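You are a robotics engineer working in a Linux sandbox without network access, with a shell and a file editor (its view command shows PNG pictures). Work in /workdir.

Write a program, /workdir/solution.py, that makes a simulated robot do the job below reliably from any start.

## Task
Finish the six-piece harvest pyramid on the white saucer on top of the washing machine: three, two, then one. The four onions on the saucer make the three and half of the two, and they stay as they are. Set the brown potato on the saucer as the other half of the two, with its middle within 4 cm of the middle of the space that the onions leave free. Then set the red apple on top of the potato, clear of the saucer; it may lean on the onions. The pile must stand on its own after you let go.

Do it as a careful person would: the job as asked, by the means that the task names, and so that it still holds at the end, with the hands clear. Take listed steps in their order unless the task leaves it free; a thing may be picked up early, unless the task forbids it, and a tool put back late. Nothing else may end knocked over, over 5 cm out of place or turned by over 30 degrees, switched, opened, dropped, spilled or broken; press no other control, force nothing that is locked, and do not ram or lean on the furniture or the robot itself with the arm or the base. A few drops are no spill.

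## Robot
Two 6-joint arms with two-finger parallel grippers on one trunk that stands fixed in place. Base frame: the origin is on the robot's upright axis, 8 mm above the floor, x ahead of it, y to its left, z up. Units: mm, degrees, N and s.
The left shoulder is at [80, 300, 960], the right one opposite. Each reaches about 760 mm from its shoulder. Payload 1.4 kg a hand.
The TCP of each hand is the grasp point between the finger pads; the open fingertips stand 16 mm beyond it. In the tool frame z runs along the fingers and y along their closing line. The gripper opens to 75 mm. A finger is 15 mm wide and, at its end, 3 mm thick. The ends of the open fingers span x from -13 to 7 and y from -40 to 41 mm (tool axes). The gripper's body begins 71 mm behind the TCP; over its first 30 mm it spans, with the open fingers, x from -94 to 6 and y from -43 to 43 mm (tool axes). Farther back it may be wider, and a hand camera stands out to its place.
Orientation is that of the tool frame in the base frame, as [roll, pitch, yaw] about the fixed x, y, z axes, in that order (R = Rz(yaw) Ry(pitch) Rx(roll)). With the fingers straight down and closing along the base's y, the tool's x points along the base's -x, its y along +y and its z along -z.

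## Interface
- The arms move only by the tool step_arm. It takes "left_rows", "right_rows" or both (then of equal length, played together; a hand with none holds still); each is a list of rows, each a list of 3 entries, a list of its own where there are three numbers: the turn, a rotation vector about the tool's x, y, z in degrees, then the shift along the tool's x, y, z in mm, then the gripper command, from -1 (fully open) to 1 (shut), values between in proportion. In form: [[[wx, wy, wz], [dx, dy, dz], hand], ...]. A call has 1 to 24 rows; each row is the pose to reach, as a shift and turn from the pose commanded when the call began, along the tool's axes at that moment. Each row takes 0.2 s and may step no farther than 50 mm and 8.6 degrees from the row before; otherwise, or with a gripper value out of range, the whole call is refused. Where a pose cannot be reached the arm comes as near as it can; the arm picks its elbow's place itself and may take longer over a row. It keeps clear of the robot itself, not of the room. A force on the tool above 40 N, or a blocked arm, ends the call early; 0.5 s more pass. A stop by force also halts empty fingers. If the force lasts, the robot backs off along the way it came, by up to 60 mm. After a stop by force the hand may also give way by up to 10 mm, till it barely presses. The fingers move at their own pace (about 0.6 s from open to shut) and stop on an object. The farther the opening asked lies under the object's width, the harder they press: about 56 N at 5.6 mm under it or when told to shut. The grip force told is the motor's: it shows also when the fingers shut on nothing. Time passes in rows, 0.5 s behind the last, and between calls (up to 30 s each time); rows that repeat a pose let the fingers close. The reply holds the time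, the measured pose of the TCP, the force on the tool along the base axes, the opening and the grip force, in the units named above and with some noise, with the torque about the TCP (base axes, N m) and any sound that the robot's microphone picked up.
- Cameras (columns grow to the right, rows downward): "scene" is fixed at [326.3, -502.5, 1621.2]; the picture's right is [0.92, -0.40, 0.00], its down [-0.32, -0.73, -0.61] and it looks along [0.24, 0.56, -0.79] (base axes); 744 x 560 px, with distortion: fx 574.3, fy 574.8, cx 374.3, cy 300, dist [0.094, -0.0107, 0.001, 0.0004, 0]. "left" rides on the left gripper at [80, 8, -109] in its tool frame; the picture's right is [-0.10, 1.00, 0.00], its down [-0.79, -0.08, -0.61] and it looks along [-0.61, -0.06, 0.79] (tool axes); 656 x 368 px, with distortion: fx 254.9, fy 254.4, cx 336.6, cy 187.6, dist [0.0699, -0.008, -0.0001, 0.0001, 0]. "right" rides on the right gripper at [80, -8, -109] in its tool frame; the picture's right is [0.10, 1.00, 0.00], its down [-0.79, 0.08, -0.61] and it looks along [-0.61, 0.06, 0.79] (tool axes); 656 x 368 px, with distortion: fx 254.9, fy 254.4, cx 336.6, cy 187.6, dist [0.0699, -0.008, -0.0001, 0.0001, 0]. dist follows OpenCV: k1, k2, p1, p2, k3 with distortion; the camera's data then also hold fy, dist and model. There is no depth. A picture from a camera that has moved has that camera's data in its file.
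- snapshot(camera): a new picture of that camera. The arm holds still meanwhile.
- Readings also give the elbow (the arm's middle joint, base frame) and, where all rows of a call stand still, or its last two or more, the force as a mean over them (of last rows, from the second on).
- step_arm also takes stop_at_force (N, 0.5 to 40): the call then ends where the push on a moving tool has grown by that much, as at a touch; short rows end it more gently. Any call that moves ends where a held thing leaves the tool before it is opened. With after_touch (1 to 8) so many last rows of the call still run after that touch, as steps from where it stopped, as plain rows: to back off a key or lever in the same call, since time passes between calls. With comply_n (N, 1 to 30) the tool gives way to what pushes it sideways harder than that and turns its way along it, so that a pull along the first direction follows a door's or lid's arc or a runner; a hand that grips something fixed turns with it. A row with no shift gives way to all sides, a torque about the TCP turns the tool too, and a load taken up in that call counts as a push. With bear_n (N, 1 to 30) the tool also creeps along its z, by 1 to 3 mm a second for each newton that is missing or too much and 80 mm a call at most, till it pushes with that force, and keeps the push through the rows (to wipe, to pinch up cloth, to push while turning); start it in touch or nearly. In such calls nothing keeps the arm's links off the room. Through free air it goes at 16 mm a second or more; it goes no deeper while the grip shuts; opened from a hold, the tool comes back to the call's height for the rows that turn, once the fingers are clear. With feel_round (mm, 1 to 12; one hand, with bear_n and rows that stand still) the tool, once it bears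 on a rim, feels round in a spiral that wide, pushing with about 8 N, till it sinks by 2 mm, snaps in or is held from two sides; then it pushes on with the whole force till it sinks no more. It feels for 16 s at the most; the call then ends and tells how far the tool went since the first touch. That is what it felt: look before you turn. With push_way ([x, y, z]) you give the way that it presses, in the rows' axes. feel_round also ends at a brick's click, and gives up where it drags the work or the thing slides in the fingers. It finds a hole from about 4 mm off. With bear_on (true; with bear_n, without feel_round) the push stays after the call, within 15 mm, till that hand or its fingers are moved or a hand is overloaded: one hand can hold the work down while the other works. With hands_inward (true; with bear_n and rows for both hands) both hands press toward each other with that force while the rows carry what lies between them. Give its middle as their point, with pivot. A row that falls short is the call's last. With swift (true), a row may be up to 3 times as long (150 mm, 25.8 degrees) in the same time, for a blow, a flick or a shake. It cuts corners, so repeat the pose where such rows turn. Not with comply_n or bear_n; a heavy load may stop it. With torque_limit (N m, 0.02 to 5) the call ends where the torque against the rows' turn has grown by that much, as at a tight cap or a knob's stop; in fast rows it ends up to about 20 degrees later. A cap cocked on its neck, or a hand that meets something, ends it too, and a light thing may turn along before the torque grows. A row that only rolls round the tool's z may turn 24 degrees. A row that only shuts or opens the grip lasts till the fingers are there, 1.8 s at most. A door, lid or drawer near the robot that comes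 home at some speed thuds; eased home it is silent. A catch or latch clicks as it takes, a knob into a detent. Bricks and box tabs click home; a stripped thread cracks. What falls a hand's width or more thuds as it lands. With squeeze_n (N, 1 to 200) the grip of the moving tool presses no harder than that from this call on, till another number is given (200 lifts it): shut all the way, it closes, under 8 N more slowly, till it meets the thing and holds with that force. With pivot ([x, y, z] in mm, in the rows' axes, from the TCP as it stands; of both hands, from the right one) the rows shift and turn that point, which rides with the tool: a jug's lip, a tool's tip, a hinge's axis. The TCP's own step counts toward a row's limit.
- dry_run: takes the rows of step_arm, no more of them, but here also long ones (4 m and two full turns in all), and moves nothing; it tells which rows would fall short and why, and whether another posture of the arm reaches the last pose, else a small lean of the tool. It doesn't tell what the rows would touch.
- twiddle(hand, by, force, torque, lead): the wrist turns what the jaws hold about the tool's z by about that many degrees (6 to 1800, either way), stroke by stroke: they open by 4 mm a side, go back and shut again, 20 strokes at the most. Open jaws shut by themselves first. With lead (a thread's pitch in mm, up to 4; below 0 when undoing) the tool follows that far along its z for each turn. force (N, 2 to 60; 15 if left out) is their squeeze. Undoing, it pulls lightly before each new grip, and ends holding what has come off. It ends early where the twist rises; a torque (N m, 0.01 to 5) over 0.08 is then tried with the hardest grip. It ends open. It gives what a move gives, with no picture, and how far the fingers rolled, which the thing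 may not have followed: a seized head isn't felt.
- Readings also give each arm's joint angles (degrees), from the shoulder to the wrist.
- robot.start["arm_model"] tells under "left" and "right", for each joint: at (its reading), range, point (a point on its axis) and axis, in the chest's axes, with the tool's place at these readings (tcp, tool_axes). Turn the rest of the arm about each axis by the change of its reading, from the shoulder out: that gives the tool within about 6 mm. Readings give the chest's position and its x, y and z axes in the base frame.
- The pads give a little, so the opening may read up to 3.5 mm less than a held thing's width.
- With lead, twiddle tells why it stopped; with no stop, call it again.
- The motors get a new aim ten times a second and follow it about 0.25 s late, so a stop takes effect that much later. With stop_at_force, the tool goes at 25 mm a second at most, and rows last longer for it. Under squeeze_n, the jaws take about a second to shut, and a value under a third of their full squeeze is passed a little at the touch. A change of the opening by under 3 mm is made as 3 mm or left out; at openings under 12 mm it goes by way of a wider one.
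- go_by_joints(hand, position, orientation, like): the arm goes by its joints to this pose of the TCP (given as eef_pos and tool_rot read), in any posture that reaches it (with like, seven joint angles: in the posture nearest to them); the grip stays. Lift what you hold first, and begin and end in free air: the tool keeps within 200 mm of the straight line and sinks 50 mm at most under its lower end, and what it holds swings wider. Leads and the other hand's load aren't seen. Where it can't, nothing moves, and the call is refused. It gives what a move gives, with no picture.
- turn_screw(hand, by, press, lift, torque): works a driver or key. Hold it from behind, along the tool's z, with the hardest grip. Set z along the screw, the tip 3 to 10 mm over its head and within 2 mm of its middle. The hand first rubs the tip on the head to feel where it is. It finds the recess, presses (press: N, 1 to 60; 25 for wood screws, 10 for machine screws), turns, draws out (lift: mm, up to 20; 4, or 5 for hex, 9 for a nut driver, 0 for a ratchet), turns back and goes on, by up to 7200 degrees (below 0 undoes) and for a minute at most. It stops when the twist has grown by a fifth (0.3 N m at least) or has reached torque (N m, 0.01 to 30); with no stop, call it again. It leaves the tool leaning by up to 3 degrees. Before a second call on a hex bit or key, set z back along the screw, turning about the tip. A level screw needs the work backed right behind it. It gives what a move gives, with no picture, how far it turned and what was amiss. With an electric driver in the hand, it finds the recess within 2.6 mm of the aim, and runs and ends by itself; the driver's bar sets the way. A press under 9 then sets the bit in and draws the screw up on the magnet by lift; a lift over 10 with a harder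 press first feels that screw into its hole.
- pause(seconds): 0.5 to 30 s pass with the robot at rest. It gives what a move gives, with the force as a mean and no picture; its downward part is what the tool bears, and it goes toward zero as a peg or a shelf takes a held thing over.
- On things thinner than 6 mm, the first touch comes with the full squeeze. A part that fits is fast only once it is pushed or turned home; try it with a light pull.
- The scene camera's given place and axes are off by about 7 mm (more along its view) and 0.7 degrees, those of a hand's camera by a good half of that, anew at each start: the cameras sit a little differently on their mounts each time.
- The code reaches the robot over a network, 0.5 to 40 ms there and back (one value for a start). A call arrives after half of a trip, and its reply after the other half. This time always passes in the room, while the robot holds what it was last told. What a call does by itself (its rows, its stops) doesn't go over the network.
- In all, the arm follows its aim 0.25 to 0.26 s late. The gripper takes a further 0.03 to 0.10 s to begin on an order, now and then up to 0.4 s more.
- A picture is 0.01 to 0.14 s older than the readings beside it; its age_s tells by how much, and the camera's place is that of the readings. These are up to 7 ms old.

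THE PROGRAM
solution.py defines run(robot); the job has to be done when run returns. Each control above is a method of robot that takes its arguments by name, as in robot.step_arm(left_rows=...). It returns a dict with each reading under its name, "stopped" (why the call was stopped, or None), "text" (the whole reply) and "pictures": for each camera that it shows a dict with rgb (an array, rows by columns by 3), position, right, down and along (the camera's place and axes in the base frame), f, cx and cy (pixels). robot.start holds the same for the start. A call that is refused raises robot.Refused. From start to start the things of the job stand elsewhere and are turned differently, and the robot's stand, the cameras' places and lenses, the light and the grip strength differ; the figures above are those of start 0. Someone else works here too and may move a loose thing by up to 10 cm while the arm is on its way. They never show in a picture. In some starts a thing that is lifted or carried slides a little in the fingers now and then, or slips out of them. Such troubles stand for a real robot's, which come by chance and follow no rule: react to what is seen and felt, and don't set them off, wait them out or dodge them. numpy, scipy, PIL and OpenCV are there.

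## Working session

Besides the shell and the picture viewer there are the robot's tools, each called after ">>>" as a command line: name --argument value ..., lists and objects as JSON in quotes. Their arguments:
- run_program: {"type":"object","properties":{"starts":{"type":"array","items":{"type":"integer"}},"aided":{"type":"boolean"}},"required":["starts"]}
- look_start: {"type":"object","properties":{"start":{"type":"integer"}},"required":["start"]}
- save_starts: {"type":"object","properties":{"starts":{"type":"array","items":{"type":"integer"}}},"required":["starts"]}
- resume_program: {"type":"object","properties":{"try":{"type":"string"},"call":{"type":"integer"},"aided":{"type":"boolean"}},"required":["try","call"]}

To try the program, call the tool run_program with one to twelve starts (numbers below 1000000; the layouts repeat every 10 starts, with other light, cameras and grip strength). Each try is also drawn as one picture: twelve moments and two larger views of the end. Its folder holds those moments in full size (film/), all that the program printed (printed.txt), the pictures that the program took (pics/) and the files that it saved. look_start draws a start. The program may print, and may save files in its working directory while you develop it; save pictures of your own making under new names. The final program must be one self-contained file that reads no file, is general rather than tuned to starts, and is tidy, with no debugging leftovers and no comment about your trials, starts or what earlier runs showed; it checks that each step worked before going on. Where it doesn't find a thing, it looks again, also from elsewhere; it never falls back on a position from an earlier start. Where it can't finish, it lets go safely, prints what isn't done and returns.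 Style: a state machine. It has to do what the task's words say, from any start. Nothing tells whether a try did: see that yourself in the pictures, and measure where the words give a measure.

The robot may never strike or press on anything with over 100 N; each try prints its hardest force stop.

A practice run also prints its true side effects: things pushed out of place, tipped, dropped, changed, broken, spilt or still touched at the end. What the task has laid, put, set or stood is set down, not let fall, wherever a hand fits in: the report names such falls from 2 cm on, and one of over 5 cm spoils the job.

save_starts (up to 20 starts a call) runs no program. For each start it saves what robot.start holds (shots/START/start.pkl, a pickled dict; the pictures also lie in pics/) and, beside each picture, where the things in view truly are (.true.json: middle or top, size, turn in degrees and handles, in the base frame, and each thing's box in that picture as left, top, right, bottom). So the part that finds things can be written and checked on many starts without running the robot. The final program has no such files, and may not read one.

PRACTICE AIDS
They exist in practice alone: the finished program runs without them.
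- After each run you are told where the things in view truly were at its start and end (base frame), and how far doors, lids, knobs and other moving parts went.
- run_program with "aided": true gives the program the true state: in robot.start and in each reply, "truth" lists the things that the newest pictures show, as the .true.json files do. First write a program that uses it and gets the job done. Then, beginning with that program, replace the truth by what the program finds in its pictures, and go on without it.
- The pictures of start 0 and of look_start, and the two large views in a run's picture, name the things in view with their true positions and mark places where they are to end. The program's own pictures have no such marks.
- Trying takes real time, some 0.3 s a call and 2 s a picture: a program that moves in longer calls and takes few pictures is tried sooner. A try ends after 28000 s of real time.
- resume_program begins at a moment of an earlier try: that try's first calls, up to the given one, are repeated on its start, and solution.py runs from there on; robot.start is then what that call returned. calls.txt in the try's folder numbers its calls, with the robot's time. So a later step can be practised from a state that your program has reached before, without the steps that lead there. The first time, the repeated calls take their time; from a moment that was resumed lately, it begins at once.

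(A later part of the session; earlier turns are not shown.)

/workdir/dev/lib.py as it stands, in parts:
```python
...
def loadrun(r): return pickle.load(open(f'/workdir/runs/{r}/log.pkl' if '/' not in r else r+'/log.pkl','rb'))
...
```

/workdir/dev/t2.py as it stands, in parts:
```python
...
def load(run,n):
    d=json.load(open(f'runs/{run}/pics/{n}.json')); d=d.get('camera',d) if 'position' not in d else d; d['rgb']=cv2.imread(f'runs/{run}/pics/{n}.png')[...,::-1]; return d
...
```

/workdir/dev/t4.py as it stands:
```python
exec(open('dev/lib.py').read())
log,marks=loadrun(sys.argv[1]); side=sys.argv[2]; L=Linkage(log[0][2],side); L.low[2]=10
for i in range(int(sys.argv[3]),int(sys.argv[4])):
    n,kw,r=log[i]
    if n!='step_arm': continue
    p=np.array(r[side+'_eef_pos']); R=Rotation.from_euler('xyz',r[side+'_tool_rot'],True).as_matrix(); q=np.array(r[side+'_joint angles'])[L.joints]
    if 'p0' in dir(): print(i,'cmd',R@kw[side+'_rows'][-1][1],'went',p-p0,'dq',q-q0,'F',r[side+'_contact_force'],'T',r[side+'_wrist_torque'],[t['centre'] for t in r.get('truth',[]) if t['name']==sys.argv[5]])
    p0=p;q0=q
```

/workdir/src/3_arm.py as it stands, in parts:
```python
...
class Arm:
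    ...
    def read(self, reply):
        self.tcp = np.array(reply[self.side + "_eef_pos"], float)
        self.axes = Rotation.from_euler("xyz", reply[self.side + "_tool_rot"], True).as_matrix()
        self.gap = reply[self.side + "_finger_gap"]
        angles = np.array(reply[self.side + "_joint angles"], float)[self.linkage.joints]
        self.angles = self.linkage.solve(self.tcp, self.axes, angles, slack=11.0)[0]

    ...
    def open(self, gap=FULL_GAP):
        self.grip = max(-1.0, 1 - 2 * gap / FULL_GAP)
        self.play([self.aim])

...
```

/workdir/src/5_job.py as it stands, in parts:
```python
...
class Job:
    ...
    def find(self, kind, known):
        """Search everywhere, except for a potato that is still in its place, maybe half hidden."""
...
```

```bash
cd /workdir && python3 - <<'E'
import pickle, numpy as np, glob
np.set_printoptions(precision=1,suppress=True,linewidth=200)
log,marks=pickle.load(open('runs/012_start40/log.pkl','rb'))
for i in range(30,47):
    n,kw,r=log[i]
    if n=='step_arm': print(i,r['t'],len(kw['left_rows']),np.array(kw['left_rows'][-1][0]),np.array(kw['left_rows'][-1][1]),r['left_eef_pos'],r['left_tool_rot'],r['left_contact_force'])
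for f in sorted(glob.glob('runs/01[12]*/log.pkl')):
    log,marks=pickle.load(open(f,'rb'))
    print(f[5:16],[ (i,l[l.find('short by')+9:]) for i,(n,kw,r) in enumerate(log) for l in r.get('text','').split('\n') if 'short by' in l][:5], np.max([np.abs(a['aim']-a['angles']) for n,i,d in marks for a in pickle.loads(d)['arms']],0))
E
```

```text
30 34.1 3 [-0.   1.  -0.6] [ 0.5 -3.6 16. ] [637.0, 83.8, 928.1] [-180.0, 45.7, 158.6] [-14.7, 5.8, -3.9]
31 34.9 1 [-0.  -1.5 -0. ] [-5.2  0.4 -4.6] [636.1, 84.6, 921.0] [-179.9, 45.7, 158.7] [-0.2, 0.4, -2.8]
32 35.6 1 [-0.1 -0.3  0. ] [ 1.  -0.   2.5] [637.3, 83.9, 920.4] [180.0, 46.2, 158.6] [10.7, -3.7, 0.0]
33 36.3 1 [-0.  0.  0.] [2.  0.2 1.5] [637.3, 83.7, 919.1] [180.0, 46.2, 158.6] [7.1, -2.5, -0.1]
34 37.0 1 [-0.   0.2 -0. ] [2.1 0.4 1.5] [637.0, 83.7, 916.3] [180.0, 46.3, 158.6] [3.4, -0.4, -0.2]
35 37.8 1 [-0.   1.5 -0. ] [9.1 0.5 7.7] [637.4, 83.7, 918.3] [179.9, 46.2, 158.9] [-12.7, 5.8, -2.9]
36 38.5 1 [-0.  0.  0.] [2.1 0.3 1.4] [637.1, 84.4, 917.5] [-180.0, 46.0, 158.9] [1.0, -0.8, 1.4]
37 39.2 1 [ 0.  0. -0.] [ 1.7 -0.2  1.8] [637.1, 84.5, 915.5] [179.9, 45.9, 158.9] [4.3, -0.2, 1.6]
38 39.9 1 [ 0.7 -0.   0.5] [ 5.2 -1.3  4.2] [643.2, 82.4, 915.3] [179.8, 47.9, 158.5] [-2.6, 1.5, 0.3]
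39 40.7 1 [-0.  0.  0.] [ 6.1 -0.6 -3. ] [642.1, 82.3, 916.5] [179.7, 49.1, 158.5] [10.5, -4.1, 3.4]
40 41.4 1 [ 0.  0. -0.] [ 5.5 -0.1 -2.3] [639.6, 83.5, 917.0] [179.7, 49.9, 158.5] [11.7, -5.5, 2.4]
41 42.1 1 [-0.  0.  0.] [ 3.6 -0.3 -0.2] [637.7, 83.6, 916.3] [179.7, 50.2, 158.5] [7.7, -1.7, 2.7]
45 44.7 1 [ 0.  0. -0.] [0. 0. 0.] [638.2, 84.0, 917.1] [179.6, 50.3, 158.5] [1.8, -0.7, 0.0]
46 46.8 8 [-0.  -0.5  0. ] [ -2.2  -0.7 -68.6] [579.7, 105.3, 940.3] [179.6, 50.2, 158.5] [0.7, -0.4, -1.2]
011_start30 [] [0.5 1.5 1.3 2.1 0.6 0.4]
011_start31 [] [0.4 1.8 1.6 1.7 0.7 0.6]
011_start32 [] [0.3 1.1 1.7 1.9 0.6 0.8]
011_start34 [] [0.6 1.4 2.2 5.  0.9 0.9]
011_start35 [(47, '0.0 mm and 3.0 degrees)')] [3.9 4.7 9.3 7.5 4.1 2.2]
011_start36 [] [0.5 0.9 1.7 0.8 0.5 0.6]
011_start37 [] [0.4 1.5 1.6 1.6 0.8 0.6]
011_start38 [] [0.5 1.6 1.7 2.1 0.7 0.5]
011_start39 [] [0.3 1.  1.4 0.6 0.5 0.5]
012_start40 [(45, '0.0 mm and 3.0 degrees)'), (240, '0.0 mm and 3.0 degrees)')] [ 0.9  7.  10.9  8.9  1.6  0.6]
012_start41 [] [0.3 1.5 1.4 2.2 0.6 0.5]
012_start42 [] [0.8 1.7 1.2 2.1 1.  0.8]
012_start43 [] [0.7 0.9 1.6 1.  0.9 0.7]
012_start44 [] [0.6 2.1 3.6 1.8 0.7 1.1]
012_start45 [] [0.4 1.1 2.  1.3 0.7 0.6]
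012_start46 [] [0.4 1.2 1.9 1.5 0.5 0.5]
012_start47 [] [0.5 1.5 1.9 1.4 0.6 0.8]
012_start48 [] [0.7 1.6 1.8 1.9 0.8 0.7]
012_start49 [] [0.3 1.8 2.1 1.8 1.2 0.7]
```

```bash
cd /workdir && cat > dev/t5.py <<'E'
exec(open('dev/lib.py').read())
for run in sorted(glob.glob('runs/'+sys.argv[1]+'*')):
    log,marks=loadrun(run)
    for k,(name,i0,d) in enumerate(marks):
        if name!='lower': continue
        d=pickle.loads(d); side=d['transfer'][0]; thing=d['transfer'][1][0]
        if len(sys.argv)>2 and thing!=sys.argv[2] or not d['transfer'][-1]: continue
        out=[]; rest={'apple':91,'potato':37}[thing]; t0=np.degrees(np.arccos(-d['transfer'][4][2,2]))
        i=i0
        while i<len(log) and len(out)<40:
            n,kw,r=log[i]; i+=1
            if n!='step_arm' or side+'_rows' not in kw: continue
            R=Rotation.from_euler('xyz',r[side+'_tool_rot'],True).as_matrix(); T={t['name']:t for t in r['truth']}
            rows=kw[side+'_rows']; z=r[side+'_eef_pos'][2]
            out.append(f"{(R@rows[-1][1])[2]:.0f}:{T[thing]['centre'][2]-d['truth']['pot saucer']['centre'][2]-rest:.0f}/{np.degrees(np.arccos(-R[2,2]))-t0:.1f}" if thing in T else '?')
            if rows[-1][2]<1: out[-1]+=f' OPEN dz {z-zl:.1f}'; break
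            if len(rows)>2 and len(out)>4: break
            zl=z
        print(run[-2:],thing[0],' '.join(out))
E
python3 dev/t5.py 012; grep -h "sight" runs/012_start4[1-9]/out.txt | cut -c1-100 | sed 's/drift.*//' | awk '{$1="";$2="";$3="";print}' | paste - - - 
```

```text
40 p -12:13/-0.3 7:5/-0.3 -2:4/0.2 -2:3/0.2 -3:0/0.3 -12:4/0.2 -2:3/0.0 -2:1/-0.1 -7:1/1.9 -3:1/3.1 -3:1/3.9 -3:1/4.2 0:0/4.3 OPEN dz 0.8
40 a -9:-17/-2.1 -5:-23/-2.7 -0:-22/-2.7 0:-27/-3.1 -44:-46/-0.3 32:-45/-0.9
40 a 22:-25/-2.1 -22:-27/-2.4 2:-34/-3.0 18:-30/-2.4 25:-6/-3.6
40 a 17:-31/-3.3 -0:-29/-2.6 -17:-27/-2.3 3:-26/-2.6 -39:-46/-0.3 33:-46/-1.0
40 a 19:-25/-2.5 -20:-27/-2.9 3:-28/-3.0 17:-25/-2.6 22:-6/-4.3
40 a -2:-31/-2.5 -0:-32/-2.7 0:-33/-2.8 -0:-35/-2.8 -41:-46/1.4 21:-45/-1.5
41 p -12:15/0.2 9:10/-0.4 10:12/0.1 -9:10/0.1 -2:8/-0.2 -17:8/0.5 -2:5/0.1 -2:2/0.2 2:2/0.2 -3:1/-0.1 -7:1/1.8 -3:1/2.9 -3:1/3.5 -3:1/3.8 0:0/3.9 OPEN dz 0.2
41 a -2:16/0.2 -7:7/-0.8 -2:5/-0.2 -2:5/0.2 -2:0/0.1 -3:0/0.8 -2:0/1.2 -2:0/1.9 -3:1/2.8 0:0/2.8 OPEN dz -0.5
42 p -12:10/0.1 -0:7/0.1 4:0/-0.4 -9:6/0.5 -2:6/0.8 -2:2/0.5 -5:0/0.4 -3:0/0.4 -3:0/0.6 -2:0/0.8 -2:0/1.3 44:12/-1.1
42 p -10:9/0.1 -3:8/0.1 -9:5/-0.2 -2:0/-0.1 -2:0/0.1 -2:0/0.7 -2:0/1.4 -3:1/2.4 48:20/0.0
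42 p -10:8/0.0 -9:7/0.5 -2:4/0.1 -3:1/0.1 4:0/0.1 -2:1/0.6 -2:0/0.9 -2:1/2.2 35:13/-0.9
42 p -9:10/0.1 -6:9/0.3 -2:8/0.1 -2:6/-0.1 -3:4/0.0 -2:0/-0.1 -3:0/0.3 -2:1/0.8 -2:1/1.9 -3:1/2.7 0:0/2.2 OPEN dz -4.7
42 a 1:12/0.0 -7:10/0.2 -2:5/-0.2 -2:5/0.0 -2:2/0.1 -3:1/0.1 -2:0/0.6 -2:0/1.6 -3:0/2.6 0:0/2.6 OPEN dz -0.2
43 p -5:9/-0.2 -8:9/0.5 -2:4/0.1 3:2/0.0 -8:1/0.2 -2:1/0.7 -2:1/1.5 -3:1/2.4 0:0/1.7 OPEN dz -3.6
43 a 4:14/0.2 -7:12/0.1 -2:7/-0.3 -2:3/0.1 -2:3/0.1 -2:0/0.2 -2:0/1.0 -3:0/1.7 -3:0/2.4 -3:0/2.8 0:0/2.9 OPEN dz 0.1
44 p -15:11/0.0 -9:9/0.2 -2:3/-0.3 -2:2/-0.4 -2:2/0.5 -2:0/0.9 2:0/0.8 -3:0/1.0 -3:0/1.7 -3:0/2.2 0:0/1.4 OPEN dz -4.4
44 a -1:17/0.0 -7:13/0.0 -2:8/-0.3 -2:4/-0.1 -2:0/-0.1 -2:0/0.5 -3:0/1.2 -3:0/2.0 -3:0/2.4 0:0/2.4 OPEN dz 0.0
45 p -12:13/0.4 -3:10/-0.1 -7:9/0.3 -2:0/-0.5 -2:2/0.1 -2:1/0.2 -2:0/0.5 2:0/0.5 -2:0/0.8 -3:0/1.7 -3:1/2.7 0:0/2.8 OPEN dz 0.1
45 a 0:13/-0.1 7:5/-0.3 -3:5/-0.3 -2:4/-0.1 -2:0/0.3 -2:0/0.6 -2:0/0.8 -2:0/1.3 -2:0/1.5 0:0/2.1 OPEN dz 1.1
46 p -10:14/0.1 -2:12/0.0 -8:9/0.2 -3:6/-0.2 -2:5/0.1 -2:2/0.0 -3:0/0.3 -3:0/0.3 -2:0/0.5 -2:0/1.2 -3:0/2.0 0:0/2.1 OPEN dz 0.3
46 a 2:14/-0.1 5:8/-0.1 -2:7/0.1 -14:4/0.1 -3:3/0.2 -3:1/-0.1 -2:0/0.1 -2:0/1.3 -3:0/2.3 -3:0/3.4 0:0/3.5 OPEN dz 0.5
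47 p -16:10/0.0 -7:5/0.0 -3:5/0.2 -2:3/0.1 -3:1/0.0 -2:0/0.5 -2:0/0.5 -2:0/1.4 -3:0/2.5 0:0/1.5 OPEN dz -7.5
47 a -1:15/-0.2 4:10/0.1 -3:9/0.1 -3:7/0.2 -13:5/0.0 -2:4/0.1 -2:1/-0.2 -2:0/0.2 -3:0/1.0 -3:0/1.6 -3:0/2.4 -3:0/3.0 0:0/3.1 OPEN dz 0.3
48 p -13:12/0.5 -9:4/-0.4 9:4/-0.8 21:9/0.5 -5:9/0.1 -2:10/0.2 -2:7/0.1 -14:10/0.9 -2:4/0.6 -5:1/-0.2 -0:0/-0.0 -2:0/0.2 -2:0/0.7 -2:0/1.6 0:0/1.5 OPEN dz -0.3
48 p -12:13/0.7 -10:3/-0.3 10:11/-0.4 -7:5/-0.1 -3:4/-0.1 -2:1/0.1 -2:2/0.3 -2:1/0.4 -2:1/1.0 -2:1/1.9 0:1/2.0 OPEN dz 0.0
48 a -1:15/0.1 -7:10/-0.2 -2:6/-0.2 -3:5/0.4 -2:2/0.3 2:2/-0.2 -3:2/-0.2 -3:2/0.2 -2:2/0.6 27:23/0.2
48 a 4:16/0.2 -7:13/0.2 -2:6/-0.5 -2:7/-0.2 -3:7/-0.1 -2:3/-0.1 -2:2/0.9 -5:2/1.2 -3:2/1.7 -3:2/2.2 -3:2/2.7 0:1/1.8 OPEN dz -5.9
49 p -12:9/-0.1 -7:4/-0.2 10:0/0.0 -2:0/-0.1 -2:0/0.0 -2:0/0.4 -3:0/0.7 22:23/-0.1
49 p -9:19/0.5 -5:16/-0.1 -7:13/0.0 -2:4/-0.3 -2:4/0.1 -2:4/0.1 -2:0/0.1 -2:0/0.1 -3:0/0.5 -3:0/1.3 -3:0/2.0 0:0/1.4 OPEN dz -5.8
49 a 0:14/0.1 -3:12/-0.1 6:12/-0.1 -2:1/-0.4 -3:0/0.0 -2:0/0.4 -2:0/0.6 -3:0/0.8 0:0/0.8 OPEN dz 0.1
   True [-90.4 55.9 108.3] ERR [ 4.6 -2.1 -1.7]	   True [-64.7 39.4 71.7] ERR [ 2.3 -1.6 -3.3]	   True [-51.1 32.3 50. ] ERR [ 0.9 -2.7 -2. ]
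   True [-30.5 5.6 79.1] ERR [ 1.5 -0.4 -1.9]	   True [-0.3 -5.9 67.9] ERR [ 1.7 -1.9 -2.1]	   True [ 1.9 1.6 51.7] ERR [-0.1 -0.4 -3.3]
   True [-92.9 37.8 112.9] ERR [ 3.1 -5.2 3.9]	   True [-69.6 39.7 72.2] ERR [-2.6 -4.3 3.2]	   True [-32.5 35.7 60. ] ERR [13.5 -1.3 9. ]
   True [-102.2 44.7 109.6] ERR [ 3.8 -6.3 4.6]	   True [-68.2 39.8 72.8] ERR [-2.2 -3.2 3.8]	   True [-35.3 37.1 61.9] ERR [8.7 1.1 9.9]
   True [-97.8 42.7 105.2] ERR [ 2.2 -6.3 5.2]	   True [-69.6 39. 72.3] ERR [-2.6 -4. 3.3]	   True [-41.7 39.2 61.2] ERR [2.3 3.2 9.2]
   True [-95.1 41.6 102.8] ERR [ 0.9 -4.4 3.8]	   True [-66.9 39.9 71.2] ERR [-0.9 -3.1 3.2]	   True [-45.9 37.2 58.5] ERR [-0.9 1.2 6.5]
   True [-21.9 -21.6 74.2] ERR [3.1 3.4 0.2]	   True [ 0.7 -2.4 65.2] ERR [ 2.7 1.6 -0.8]	   True [ 4.3 2.5 56.6] ERR [3.3 2.5 2.6]
   True [-96.3 44.9 115.4] ERR [ 5.7 -1.1 6.4]	   True [-64.6 39.7 67.5] ERR [ 2.4 -0.3 2.5]	   True [-47.3 34.2 52.2] ERR [1.7 0.2 0.2]
   True [-17.5 -20.2 81.7] ERR [5.5 0.8 1.7]	   True [-0.7 -2.8 62.1] ERR [ 4.3 -0.8 -0.9]	   True [-0.2 2.1 54.3] ERR [ 2.8 -0.9 0.3]
   True [-92.5 55.9 108.2] ERR [ 2.5 -6.1 -0.8]	   True [-62.8 37.4 77.2] ERR [ 4.2 -5.6 1.2]	   True [-49.8 25.6 58.2] ERR [ 3.2 -10.4 7.2]
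   True [-27.9 -1.6 81.3] ERR [ 7.1 -0.6 -1.7]	   True [-1.6 -0.1 67. ] ERR [ 5.4 0.9 -3. ]	   True [ 1.3 1.7 51.4] ERR [ 4.3 0.7 -2.6]
   True [-92.7 54.5 109.6] ERR [ 3.3 1.5 -1.4]	   True [-64.1 41.4 71.9] ERR [ 0.9 2.4 -0.1]	   True [-44.5 37.7 55.2] ERR [1.5 4.7 3.2]
   True [-22.8 -24.7 79.4] ERR [ 1.2 -3.7 -1.6]	   True [ 0.4 -2. 65.9] ERR [ 1.4 -3. -2.1]	   True [-0.9 1.6 52.8] ERR [ 0.1 -3.4 -1.2]
   True [-81. 63.7 110.1] ERR [ 3. -1.3 0.1]	   True [-58.8 44. 72.4] ERR [ 2.2 -3. -1.6]	   True [-39.6 41. 49.9] ERR [ 1.4 -3. -1.1]
   True [-28.4 -17. 77.4] ERR [7.6 4. 0.4]	   True [-4.5 -1.5 63.5] ERR [ 4.5 3.5 -1.5]	   True [ 3.1 -0.2 54.1] ERR [4.1 3.8 0.1]
   True [-82.3 64.8 103.6] ERR [0.7 3.8 2.6]	   True [-57.5 50.6 76.2] ERR [-1.5 3.6 2.2]	   True [-34.6 42.3 58.8] ERR [4.4 7.3 7.8]
   True [-26.8 -13. 79.7] ERR [ 0.2 -1. -1.3]	   True [-0.8 -2. 65.7] ERR [-0.8 -2. -2.3]	   True [ 2. 2.7 52.4] ERR [-1. -1.3 -1.6]
   True [-88. 50.9 114.1] ERR [ 2. -3.1 3.1]	   True [-53.9 37. 75.3] ERR [11.1 -5. 3.3]	   True [-52.2 29.8 54.7] ERR [ 5.8 -8.2 3.7]
   True [-85.8 56.7 110.5] ERR [4.2 0.7 0.5]	   True [-64.3 39.7 74.8] ERR [ 3.7 -1.3 2.8]	   True [-48.2 31.7 53.5] ERR [ 1.8 -2.3 1.5]
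   True [-26. 5.3 75.3] ERR [ 6. 2.3 -0.7]	   True [-0.1 -1.8 66.7] ERR [ 5.9 2.2 -1.3]	   True [14.4 -1.3 52.8] ERR [17.4 -0.3 -2.2]
   True [-40. 10.6 78.3] ERR [ 7. 1.6 -1.7]	   True [-1.5 0.4 62.4] ERR [ 6.5 1.4 -1.6]	   True [ 1.6 -1.6 52.3] ERR [ 5.6 1.4 -3.7]
   True [-97.7 49. 103.9] ERR [ 5.3 3. -3.1]	   True [-67.5 30.4 80.4] ERR [ 0.5 -3.6 2.4]	   True [-41.7 35.6 61.4] ERR [ 7.3 -4.4 10.4]
   True [-102.5 46.6 92. ] ERR [-1.5 1.6 -4. ]	   True [-71.1 37.6 77.2] ERR [-9.1 0.6 -3.8]	   True [-47.8 36.8 52. ] ERR [-11.8 1.8 1. ]
   True [-24.2 -27.4 74.4] ERR [-1.2 -0.4 -1.6]	   True [ 2.3 -4.6 65.8] ERR [ 0.3 -3.6 -2.2]	   True [-1.7 1.9 50.7] ERR [-0.7 -3.1 -3.3]
```

```bash
cd /workdir && cat runs/012_start48/out.txt | cut -c1-200 | head -24; cat dev/show.py
```

```text
[9 t8] survey 3 saucer [731.3  89.3 878.2] potato [ 19.8 246.4  20.6] y176 apple [  -8.3 -228.4   32.4] y-0  TRUE p [ 20. 246.  23.] y-10 t0 a [  -7. -232.   31.] y106 t0 [-2.2  0.8  4.5] [ 3.   0.8 -
[9 t8] plan left potato tilt 55 az 3 -> -24 [680.7 123.8 901.2] True
[14 t18] approach drift [-4.3 -8.7  3. ] load [0. 0. 0.] gap 74.9 q3 59  TRUE p [ 20. 246.  23.] y-10 t0 a [  -7. -232.   31.] y106 t0
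[21 t25] grasp drift [-4.3 -8.7  3. ] load [-6.4 -0.  -0.1] gap 51.8 q3 31  TRUE p [ 20. 247.  23.] y-10 t0 a [  -7. -232.   31.] y106 t0
[23 t30] carry drift [-4.3 -8.7  3. ] load [-6.4 -0.  -0.1] gap 51.8 q3 75  TRUE p [-90.  54. 114.] y-37 t0 a [  -7. -232.   31.] y106 t0
[28 t34]   sight True [-88.   50.9 114.1] ERR [ 2.  -3.1  3.1] drift [-2.8 -9.2  4.7] load [-7.2 -0.4  1. ]
[32 t36]   sight True [-53.9  37.   75.3] ERR [11.1 -5.   3.3] drift [  8.6 -12.    6.8] load [-5.  -0.1 -0.4]
[46 t48]   touch True [ 4.  -1.3  3.6]
[49 t48]   sight True [-52.2  29.8  54.7] ERR [ 5.8 -8.2  3.7] drift [  2.3 -13.9   6.2] load [-6.3 -1.1  0.4]
[49 t48] lower drift [  2.3 -13.9   6.2] load [-6.3 -1.1  0.4] gap 50.5 q3 71  TRUE p [-58.  38.  51.] y-40 t4 a [  -7. -232.   31.] y106 t0
[52 t53] release drift [  2.3 -13.9   6.2] load [-6.3 -1.1  0.4] gap 74.6 q3 88  TRUE p [-75.  27.  52.] y-45 t48 a [  -7. -232.   31.] y106 t0
[57 t60] survey 3 saucer [731.6  88.9 878.2] potato [-76.8  26.   51.1] y142 apple [  -8.6 -229.2   32.3] y0  TRUE p [-75.  27.  52.] y-45 t48 a [  -7. -232.   31.] y106 t0 [-2.2  0.8  4.5] [ 3.   0.8
[57 t60] plan left potato tilt 55 az -33 -> -24 [680.9 123.1 901.2] True
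[62 t68] approach drift [ -0.3 -11.4   4.9] load [-6.3 -1.1  0.4] gap 74.6 q3 84  TRUE p [-75.  27.  52.] y-45 t48 a [  -7. -232.   31.] y106 t0
[66 t73] grasp drift [ -0.3 -11.4   4.9] load [ 4.3 -2.8  5.6] gap 48.2 q3 73  TRUE p [-75.  28.  52.] y-45 t48 a [  -7. -232.   31.] y106 t0
[68 t76] carry drift [ -0.3 -11.4   4.9] load [ 4.3 -2.8  5.6] gap 48.2 q3 74  TRUE p [-89.  53. 113.] y-37 t49 a [  -7. -232.   31.] y106 t0
[73 t79]   sight True [-85.8  56.7 110.5] ERR [4.2 0.7 0.5] drift [  6.8 -11.9   5.9] load [6.1 1.2 4.3]
[77 t82]   sight True [-64.3  39.7  74.8] ERR [ 3.7 -1.3  2.8] drift [  5.1 -11.8   7.1] load [4.1 1.5 4.9]
[87 t91]   touch True [ 3.7 -0.8  3.5]
[90 t91]   sight True [-48.2  31.7  53.5] ERR [ 1.8 -2.3  1.5] drift [  3.  -12.8   6.3] load [3.8 1.  5.9]
[90 t91] lower drift [  3.  -12.8   6.3] load [3.8 1.  5.9] gap 48.2 q3 69  TRUE p [-50.  34.  52.] y-36 t50 a [  -7. -232.   31.] y106 t0
[93 t96] release drift [  3.  -12.8   6.3] load [3.8 1.  5.9] gap 74.9 q3 85  TRUE p [-50.  33.  52.] y-36 t48 a [  -7. -232.   31.] y106 t0
[98 t102] survey 3 saucer [732.   89.  878.3] potato [-53.8  33.7  51. ] y153 apple [  -8.7 -227.4   32.5] y0  TRUE p [-50.  33.  52.] y-36 t48 a [  -7. -232.   31.] y106 t0 [-2.2  0.8  4.5] [ 3.8  0.
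[98 t102] plan right apple tilt 60 az 14 -> 30 [583.    3.  881.3] False
# usage: show.py run:state:k[:fit indices] ...
exec(open('/workdir/dev/lib.py').read())
ims=[]; cache={}
for a in sys.argv[1:]:
    r,n,k,*w=a.split(':'); r=sorted(glob.glob(f'/workdir/runs/*_start{r}'))[-1]
    if r not in cache: cache={r:loadrun(r)}
    log,marks=cache[r]; j,res=replay(log,[m for m in marks if m[0].startswith(n)][int(k)])
    ims+=[tile(f,a[:7]+k+'.'+str(i)) for i,f in enumerate(FITS) if not w or str(i) in w[0].split(',')]
sheet(ims)
```

```bash
cd /workdir && python3 dev/t4.py 012_start48 left 32 54 potato | cut -c1-200; python3 dev/show.py 48:sight:1 48:sight:8 48:sight:7
```

```text
34 cmd [-6.9  0.2 -9.4] went [-4.3 -0.6 -7.6] dq [ 0.1  0.   1.2 -0.2 -0.1  0.2] F [8.2, -1.1, -0.3] T [0.07, 0.08, 0.02] [[673.0, 139.0, 899.0]]
35 cmd [ 2.6 -0.5  8.6] went [-0.8 -0.1  0.2] dq [ 0.   0.  -0.4  0.7  0.1 -0.1] F [-0.9, 1.1, -1.4] T [-0.01, 0.03, -0.04] [[672.0, 139.0, 899.0]]
36 cmd [ 5.2 -0.9 20.9] went [ 3.2 -1.1  6.2] dq [ 0.1 -0.3  0.  -1.   0.   0.2] F [2.9, 0.4, -3.5] T [-0.01, -0.02, -0.01] [[675.0, 138.0, 904.0]]
37 cmd [-3.5  1.9 -4.8] went [-0.9  1.1  0.2] dq [-0.1 -0.1 -0.1  0.6  0.  -0.1] F [12.2, -1.7, -2.0] T [0.02, 0.11, -0.03] [[674.0, 138.0, 904.0]]
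38 cmd [-0.3 -0.  -2.5] went [ 0.2 -0.5 -0.2] dq [ 0.   0.   0.1 -0.2  0.   0. ] F [7.2, -1.2, -1.8] T [0.01, 0.06, -0.02] [[674.0, 138.0, 905.0]]
39 cmd [-0.5  0.5 -2.5] went [-0.8  0.6 -2.8] dq [ 0.   0.   0.5 -0.4  0.   0. ] F [6.4, -1.7, -1.2] T [0.03, 0.06, 0.04] [[674.0, 138.0, 902.0]]
40 cmd [  1.2  -0.3 -14.1] went [ 2.8 -0.2  2.1] dq [ 0.   0.1  0.  -1.   0.1  0. ] F [-4.1, 0.9, 1.0] T [0.0, 0.15, 0.0] [[676.0, 138.0, 905.0]]
41 cmd [-2.5  0.1 -2.4] went [-2.7  0.1 -5.8] dq [ 0.   0.   1.2 -0.9  0.   0. ] F [5.8, -0.7, 0.5] T [-0.02, 0.13, -0.03] [[674.0, 138.0, 899.0]]
42 cmd [-2.7 -0.6 -4.8] went [-2.6  0.1 -3. ] dq [ 0.   0.   0.   0.9 -0.2  0. ] F [-3.3, 1.0, -0.5] T [0.02, 0.0, 0.06] [[671.0, 138.0, 896.0]]
43 cmd [ 5.5  0.5 -0.3] went [ 3.1 -0.6 -0.6] dq [ 0.   0.6 -0.8  0.   0.2  0.1] F [-0.6, 1.0, -0.6] T [0.02, 0.1, -0.09] [[674.0, 138.0, 895.0]]
44 cmd [-0.3  0.5 -2.5] went [ 1.2  0.9 -0.1] dq [-0.1  0.2  0.  -0.4  0.  -0.1] F [-3.6, 0.6, -0.3] T [0.02, 0.08, 0.0] [[675.0, 138.0, 895.0]]
45 cmd [-1.5 -0.4 -2.5] went [ 0.8 -0.5  0. ] dq [ 0.1 -0.1  0.3 -0.8  0.   0. ] F [4.1, -0.3, 1.3] T [0.01, 0.13, -0.02] [[676.0, 138.0, 895.0]]
46 cmd [-2.3  0.1 -2.5] went [ 1.7 -1.2 -0.1] dq [ 0.1  0.   0.7 -1.5  0.   0. ] F [4.6, -0.7, 1.3] T [0.05, 0.1, -0.05] [[678.0, 137.0, 895.0]]
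50 cmd [0. 0. 0.] went [-0.1  0.2 -0.3] dq [-0.1  0.   0.   0.   0.   0. ] F [4.7, -0.9, 0.9] T [-0.02, 0.07, -0.02] [[679.0, 138.0, 895.0]]
51 cmd [-48.5  22.3  39.9] went [-48.5  20.8  32.5] dq [ -1.  -14.1  16.8  -2.5  -0.6  -0.2] F [7.4, -1.5, -0.6] T [0.0, 0.11, 0.08] [[661.0, 126.0, 896.0]]
52 cmd [0. 0. 0.] went [ 0.   0.3 -0.2] dq [-0.1  0.  -0.1  0.  -0.3  0. ] F [2.9, -0.3, -1.2] T [0.0, 0.02, 0.1] [[661.0, 126.0, 896.0]]
53 cmd [-246.7   76.6  242.9] went [-286.7  113.   175.9] dq [-11.3 -56.7  13.8  57.1  -3.5  -8.3] F [-0.4, -2.9, -3.1] T [0.02, -0.09, 0.1] [[661.0, 126.0, 896.0]]
```

View /workdir/pics/a.png

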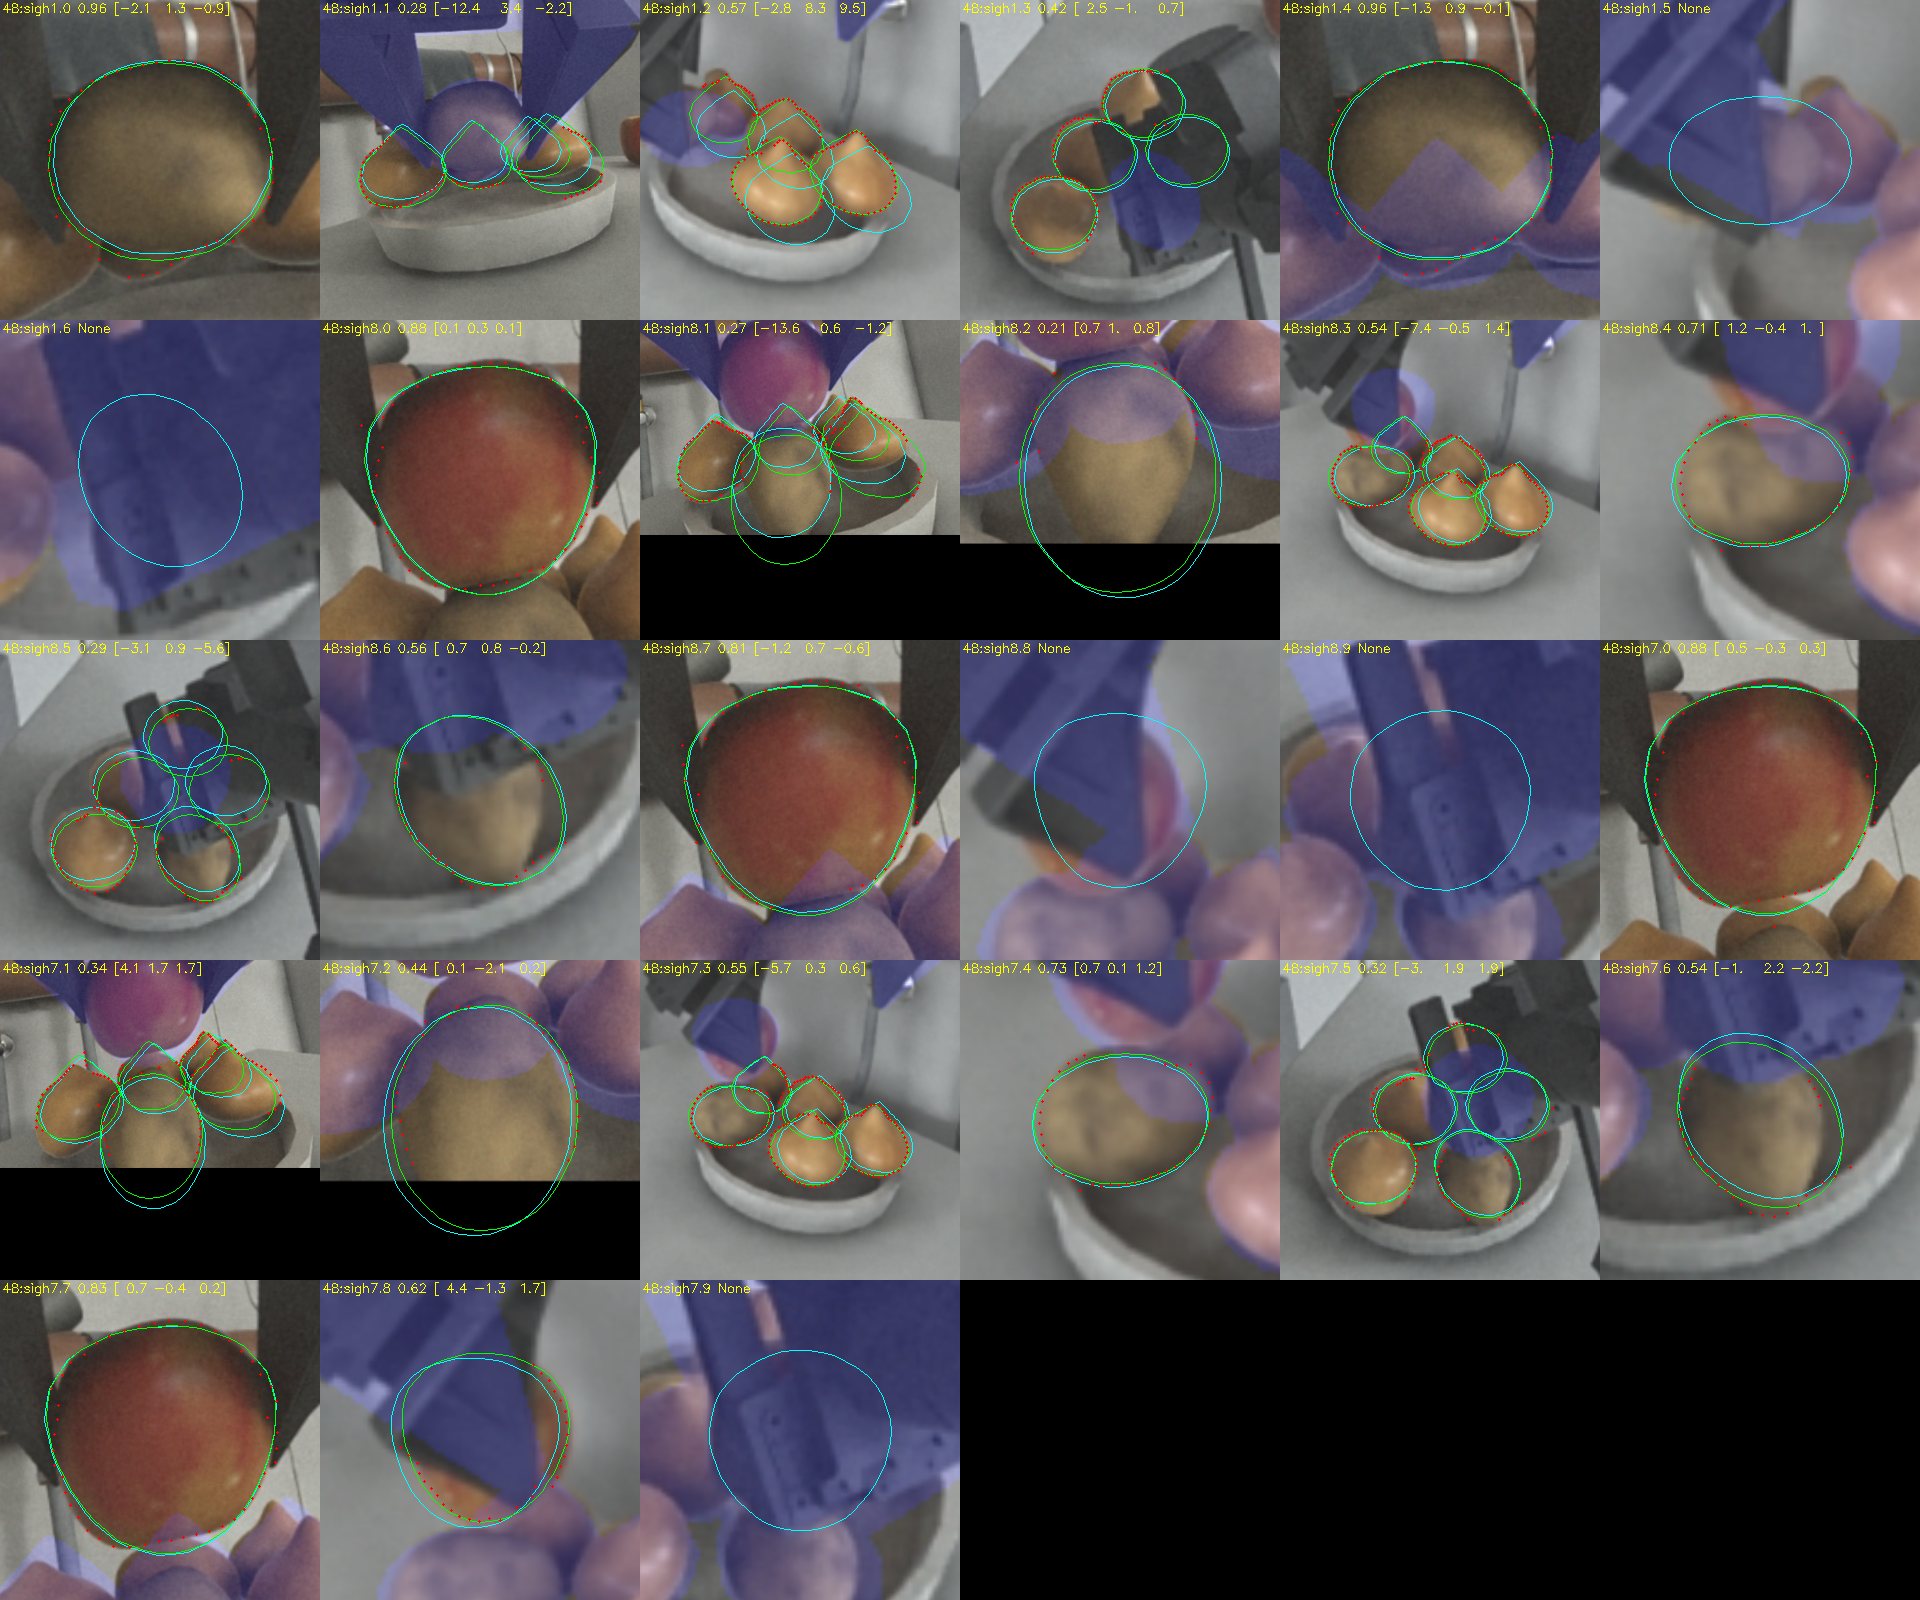

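```bash
cd /workdir && cat dev/ev2.py dev/ed.py; time python3 dev/ev2.py 012 | cut -c1-200
```

```text
exec(open('/workdir/dev/lib.py').read())
_b=best_match; SC=[]
def best_match(g,shifts,views,others,least):
    r=_b(g,shifts,views,others,least); s=P['score']
    if r and len(r)==1: _b(g,shifts[length(shifts-r[0].at)>60],views,others,0); SC.append('%.2f/%.2f'%(s,P['score']))
    else: SC.append('%.2f'%s)
    return r
for r in sorted(sum([glob.glob('runs/'+a+'*') for a in sys.argv[1:]],[])):
    log,marks=loadrun(r); M=[m for m in marks if m[0]=='survey']; last=None
    for m in M:
        t=pickle.loads(m[2])['truth']; c=lambda n:np.array(t[n]['centre'])-t['pot saucer']['centre']-14*UP; now=np.r_[c('apple'),c('potato')]
        if last is not None and length(now-last)<40: continue
        last=now; SC.clear(); j,res=replay(log,m); o=''
        for k,n in ((APPLE,'apple'),(POTATO,'potato'),(NUT,'walnut')):
            o+=' '+n[0]+(str((j.things[k].at-j.saucer.middle-c(n)).round().astype(int)) if k in j.things and n in t else '?' if k in j.things else '-')
        if POTATO in j.things: o+=' y%.0f'%line_angle(j.things[POTATO].yaw,t['potato']['yaw'])
        print(r[-2:],len(j.views),'z%.0f,%.0f'%(now[2],now[5]),o,*SC)
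def sub(f,*pairs):
    import glob
    f=glob.glob(f'/workdir/src/{f}_*.py')[0] if isinstance(f,int) else f
    s=open(f).read()
    for a,b in zip(pairs[::2],pairs[1::2]):
        if isinstance(a,tuple):
            assert s.count(a[0])==1,(a[0],s.count(a[0])); i=s.index(a[0]); j=s.index(a[1],i+1) if a[1] else len(s); s=s[:i]+b+s[j:]
        else:
            assert s.count(a)==1,(a,s.count(a)); s=s.replace(a,b)
    open(f,'w').write(s)
40 3 z3,-5  a[-5  7 -2] p[ 7 -3  0] w[-5 -7  0] y4 0.63 1.88/0.74 2.32/0.59 1.28/0.58
40 3 z3,23  a[-3  7 -2] p[ 2 -2 -1] w[-5 -7  0] y-4 1.90/0.72 2.30/0.53 1.27/0.53
40 3 z3,23  a[ 7  6 -2] p[ 2 -2 -2] w[-6 -7  0] y-2 2.65/0.52 1.34/0.56
41 3 z3,-5  a[-2  4  1] p[ 6 -5 -1] w[-2 -7 -1] y8 0.56 2.05/1.55 2.73/0.68 1.60/0.57
41 3 z3,23  a[-2  5  0] p[ 1 -3 -1] w[-2 -8 -1] y7 2.12/1.67 2.71/0.63 1.68/0.57
41 3 z3,23  a[4 0 0] p[ 2 -2 -1] w[-2 -8 -1] y10 2.87/0.66 1.67/0.58
41 3 z77,23  a[ 0 -4 -2] p[ 2 -1 -3] w[-3 -9 -1] y11 1.97/0.97 1.58/0.57
42 3 z3,-5  a[-1  4 -1] p[-3  1 -2] w- y10 0.62 1.71/1.27 2.90/0.57 1.00
42 3 z3,23  a[-1  4 -1] p[ 0 -1 -1] w- y7 1.90/1.30 2.85/0.67 1.00
42 3 z77,23  a[-12  -1   1] p[ 0 -1 -3] w- y6 1.27/0.78 1.00
43 3 z3,-5  a[-1  1 -3] p[ 1 -1 -1] w- y1 0.67 2.49/1.32 2.50/0.55 1.00
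43 3 z3,23  a[-1  1 -3] p[2 0 0] w- y-4 2.09/1.35 2.51/0.57 1.00
43 3 z77,23  a[3 0 1] p[-1  0  1] w- y-4 1.72/0.60 1.00
44 3 z3,-5  a[-1  8 -1] p[ 2 -9  0] w- y6 0.60 1.79/0.82 1.97/0.67 1.00
44 3 z3,23  a[-1  9 -1] p[ 2 -5  2] w- y6 1.79/0.87 1.92/0.64 1.00
44 3 z3,23  a[7 3 2] p[ 2 -6  3] w- y5 2.37/0.67 1.00
44 3 z77,23  a[ 6 -6  0] p[ 0 -5  4] w- y0 1.98/0.68 1.00
45 3 z3,-5  a[3 1 0] p[ 3  3 -1] w[ 1  1 -1] y-6 0.60 2.34/1.13 2.84/0.53 1.24/0.60
45 3 z3,23  a[3 2 0] p[3 2 0] w[ 1  0 -2] y-17 1.89/1.08 2.79/0.59 1.27/0.59
45 3 z77,23  a[ 3  0 -3] p[ 4  2 -1] w[ 1  1 -2] y-16 2.02/1.15 1.15/0.56
46 3 z3,-5  a[7 0 1] p[-2 -2 -3] w- y1 0.63 1.89/0.72 2.30/0.56 1.00
46 3 z3,23  a[8 1 1] p[ 1 -1 -1] w- y4 2.10/0.67 2.24/0.56 1.00
46 3 z77,23  a[ 6  1 -1] p[ 0 -1 -3] w- y2 2.13/0.76 1.00
47 3 z3,-5  a[ 1  2 -2] p[ 0  3 -1] w[ 1 -2 -2] y1 0.58 2.40/0.99 2.33/0.53 1.82/0.57
47 3 z3,23  a[ 1  3 -2] p[ 3  3 -1] w[ 1  0 -1] y4 1.71/0.87 2.35/0.56 1.86/0.55
47 3 z77,23  a[ 2  3 -2] p[2 5 0] w[ 0  0 -1] y4 1.91/0.89 1.31/0.55
48 3 z3,-5  a[-1  4  1] p[ 0  0 -2] w- y6 0.58 1.54/0.67 2.48/0.59 1.00
48 3 z3,24  a[-2  3  1] p[-2 -1 -1] w- y7 2.17/0.65 2.51/0.62 1.00
48 3 z3,24  a[-2  2  3] p[-4  0  0] w- y12 2.54/0.55 1.00
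48 3 z78,24  a[ 1 -2  1] p[-3  0  1] w- y15 1.34/0.73 1.00
49 3 z3,-5  a[ 2  7 -3] p[ 8 -6  1] w[-1 -7 -1] y-2 0.67 1.74/1.01 2.73/0.75 1.54/0.71
49 3 z3,23  a[ 4  9 -3] p[ 7 -2 -1] w[-3 -8 -1] y-11 1.75/1.05 2.70/0.85 1.76/0.72
49 3 z77,23  a[ 6 -3 -2] p[ 5 -1  0] w[-4 -5 -1] y-10 2.22/0.89 1.54/0.69
real	1m7.797s
user	1m5.491s
sys	0m1.186s
```

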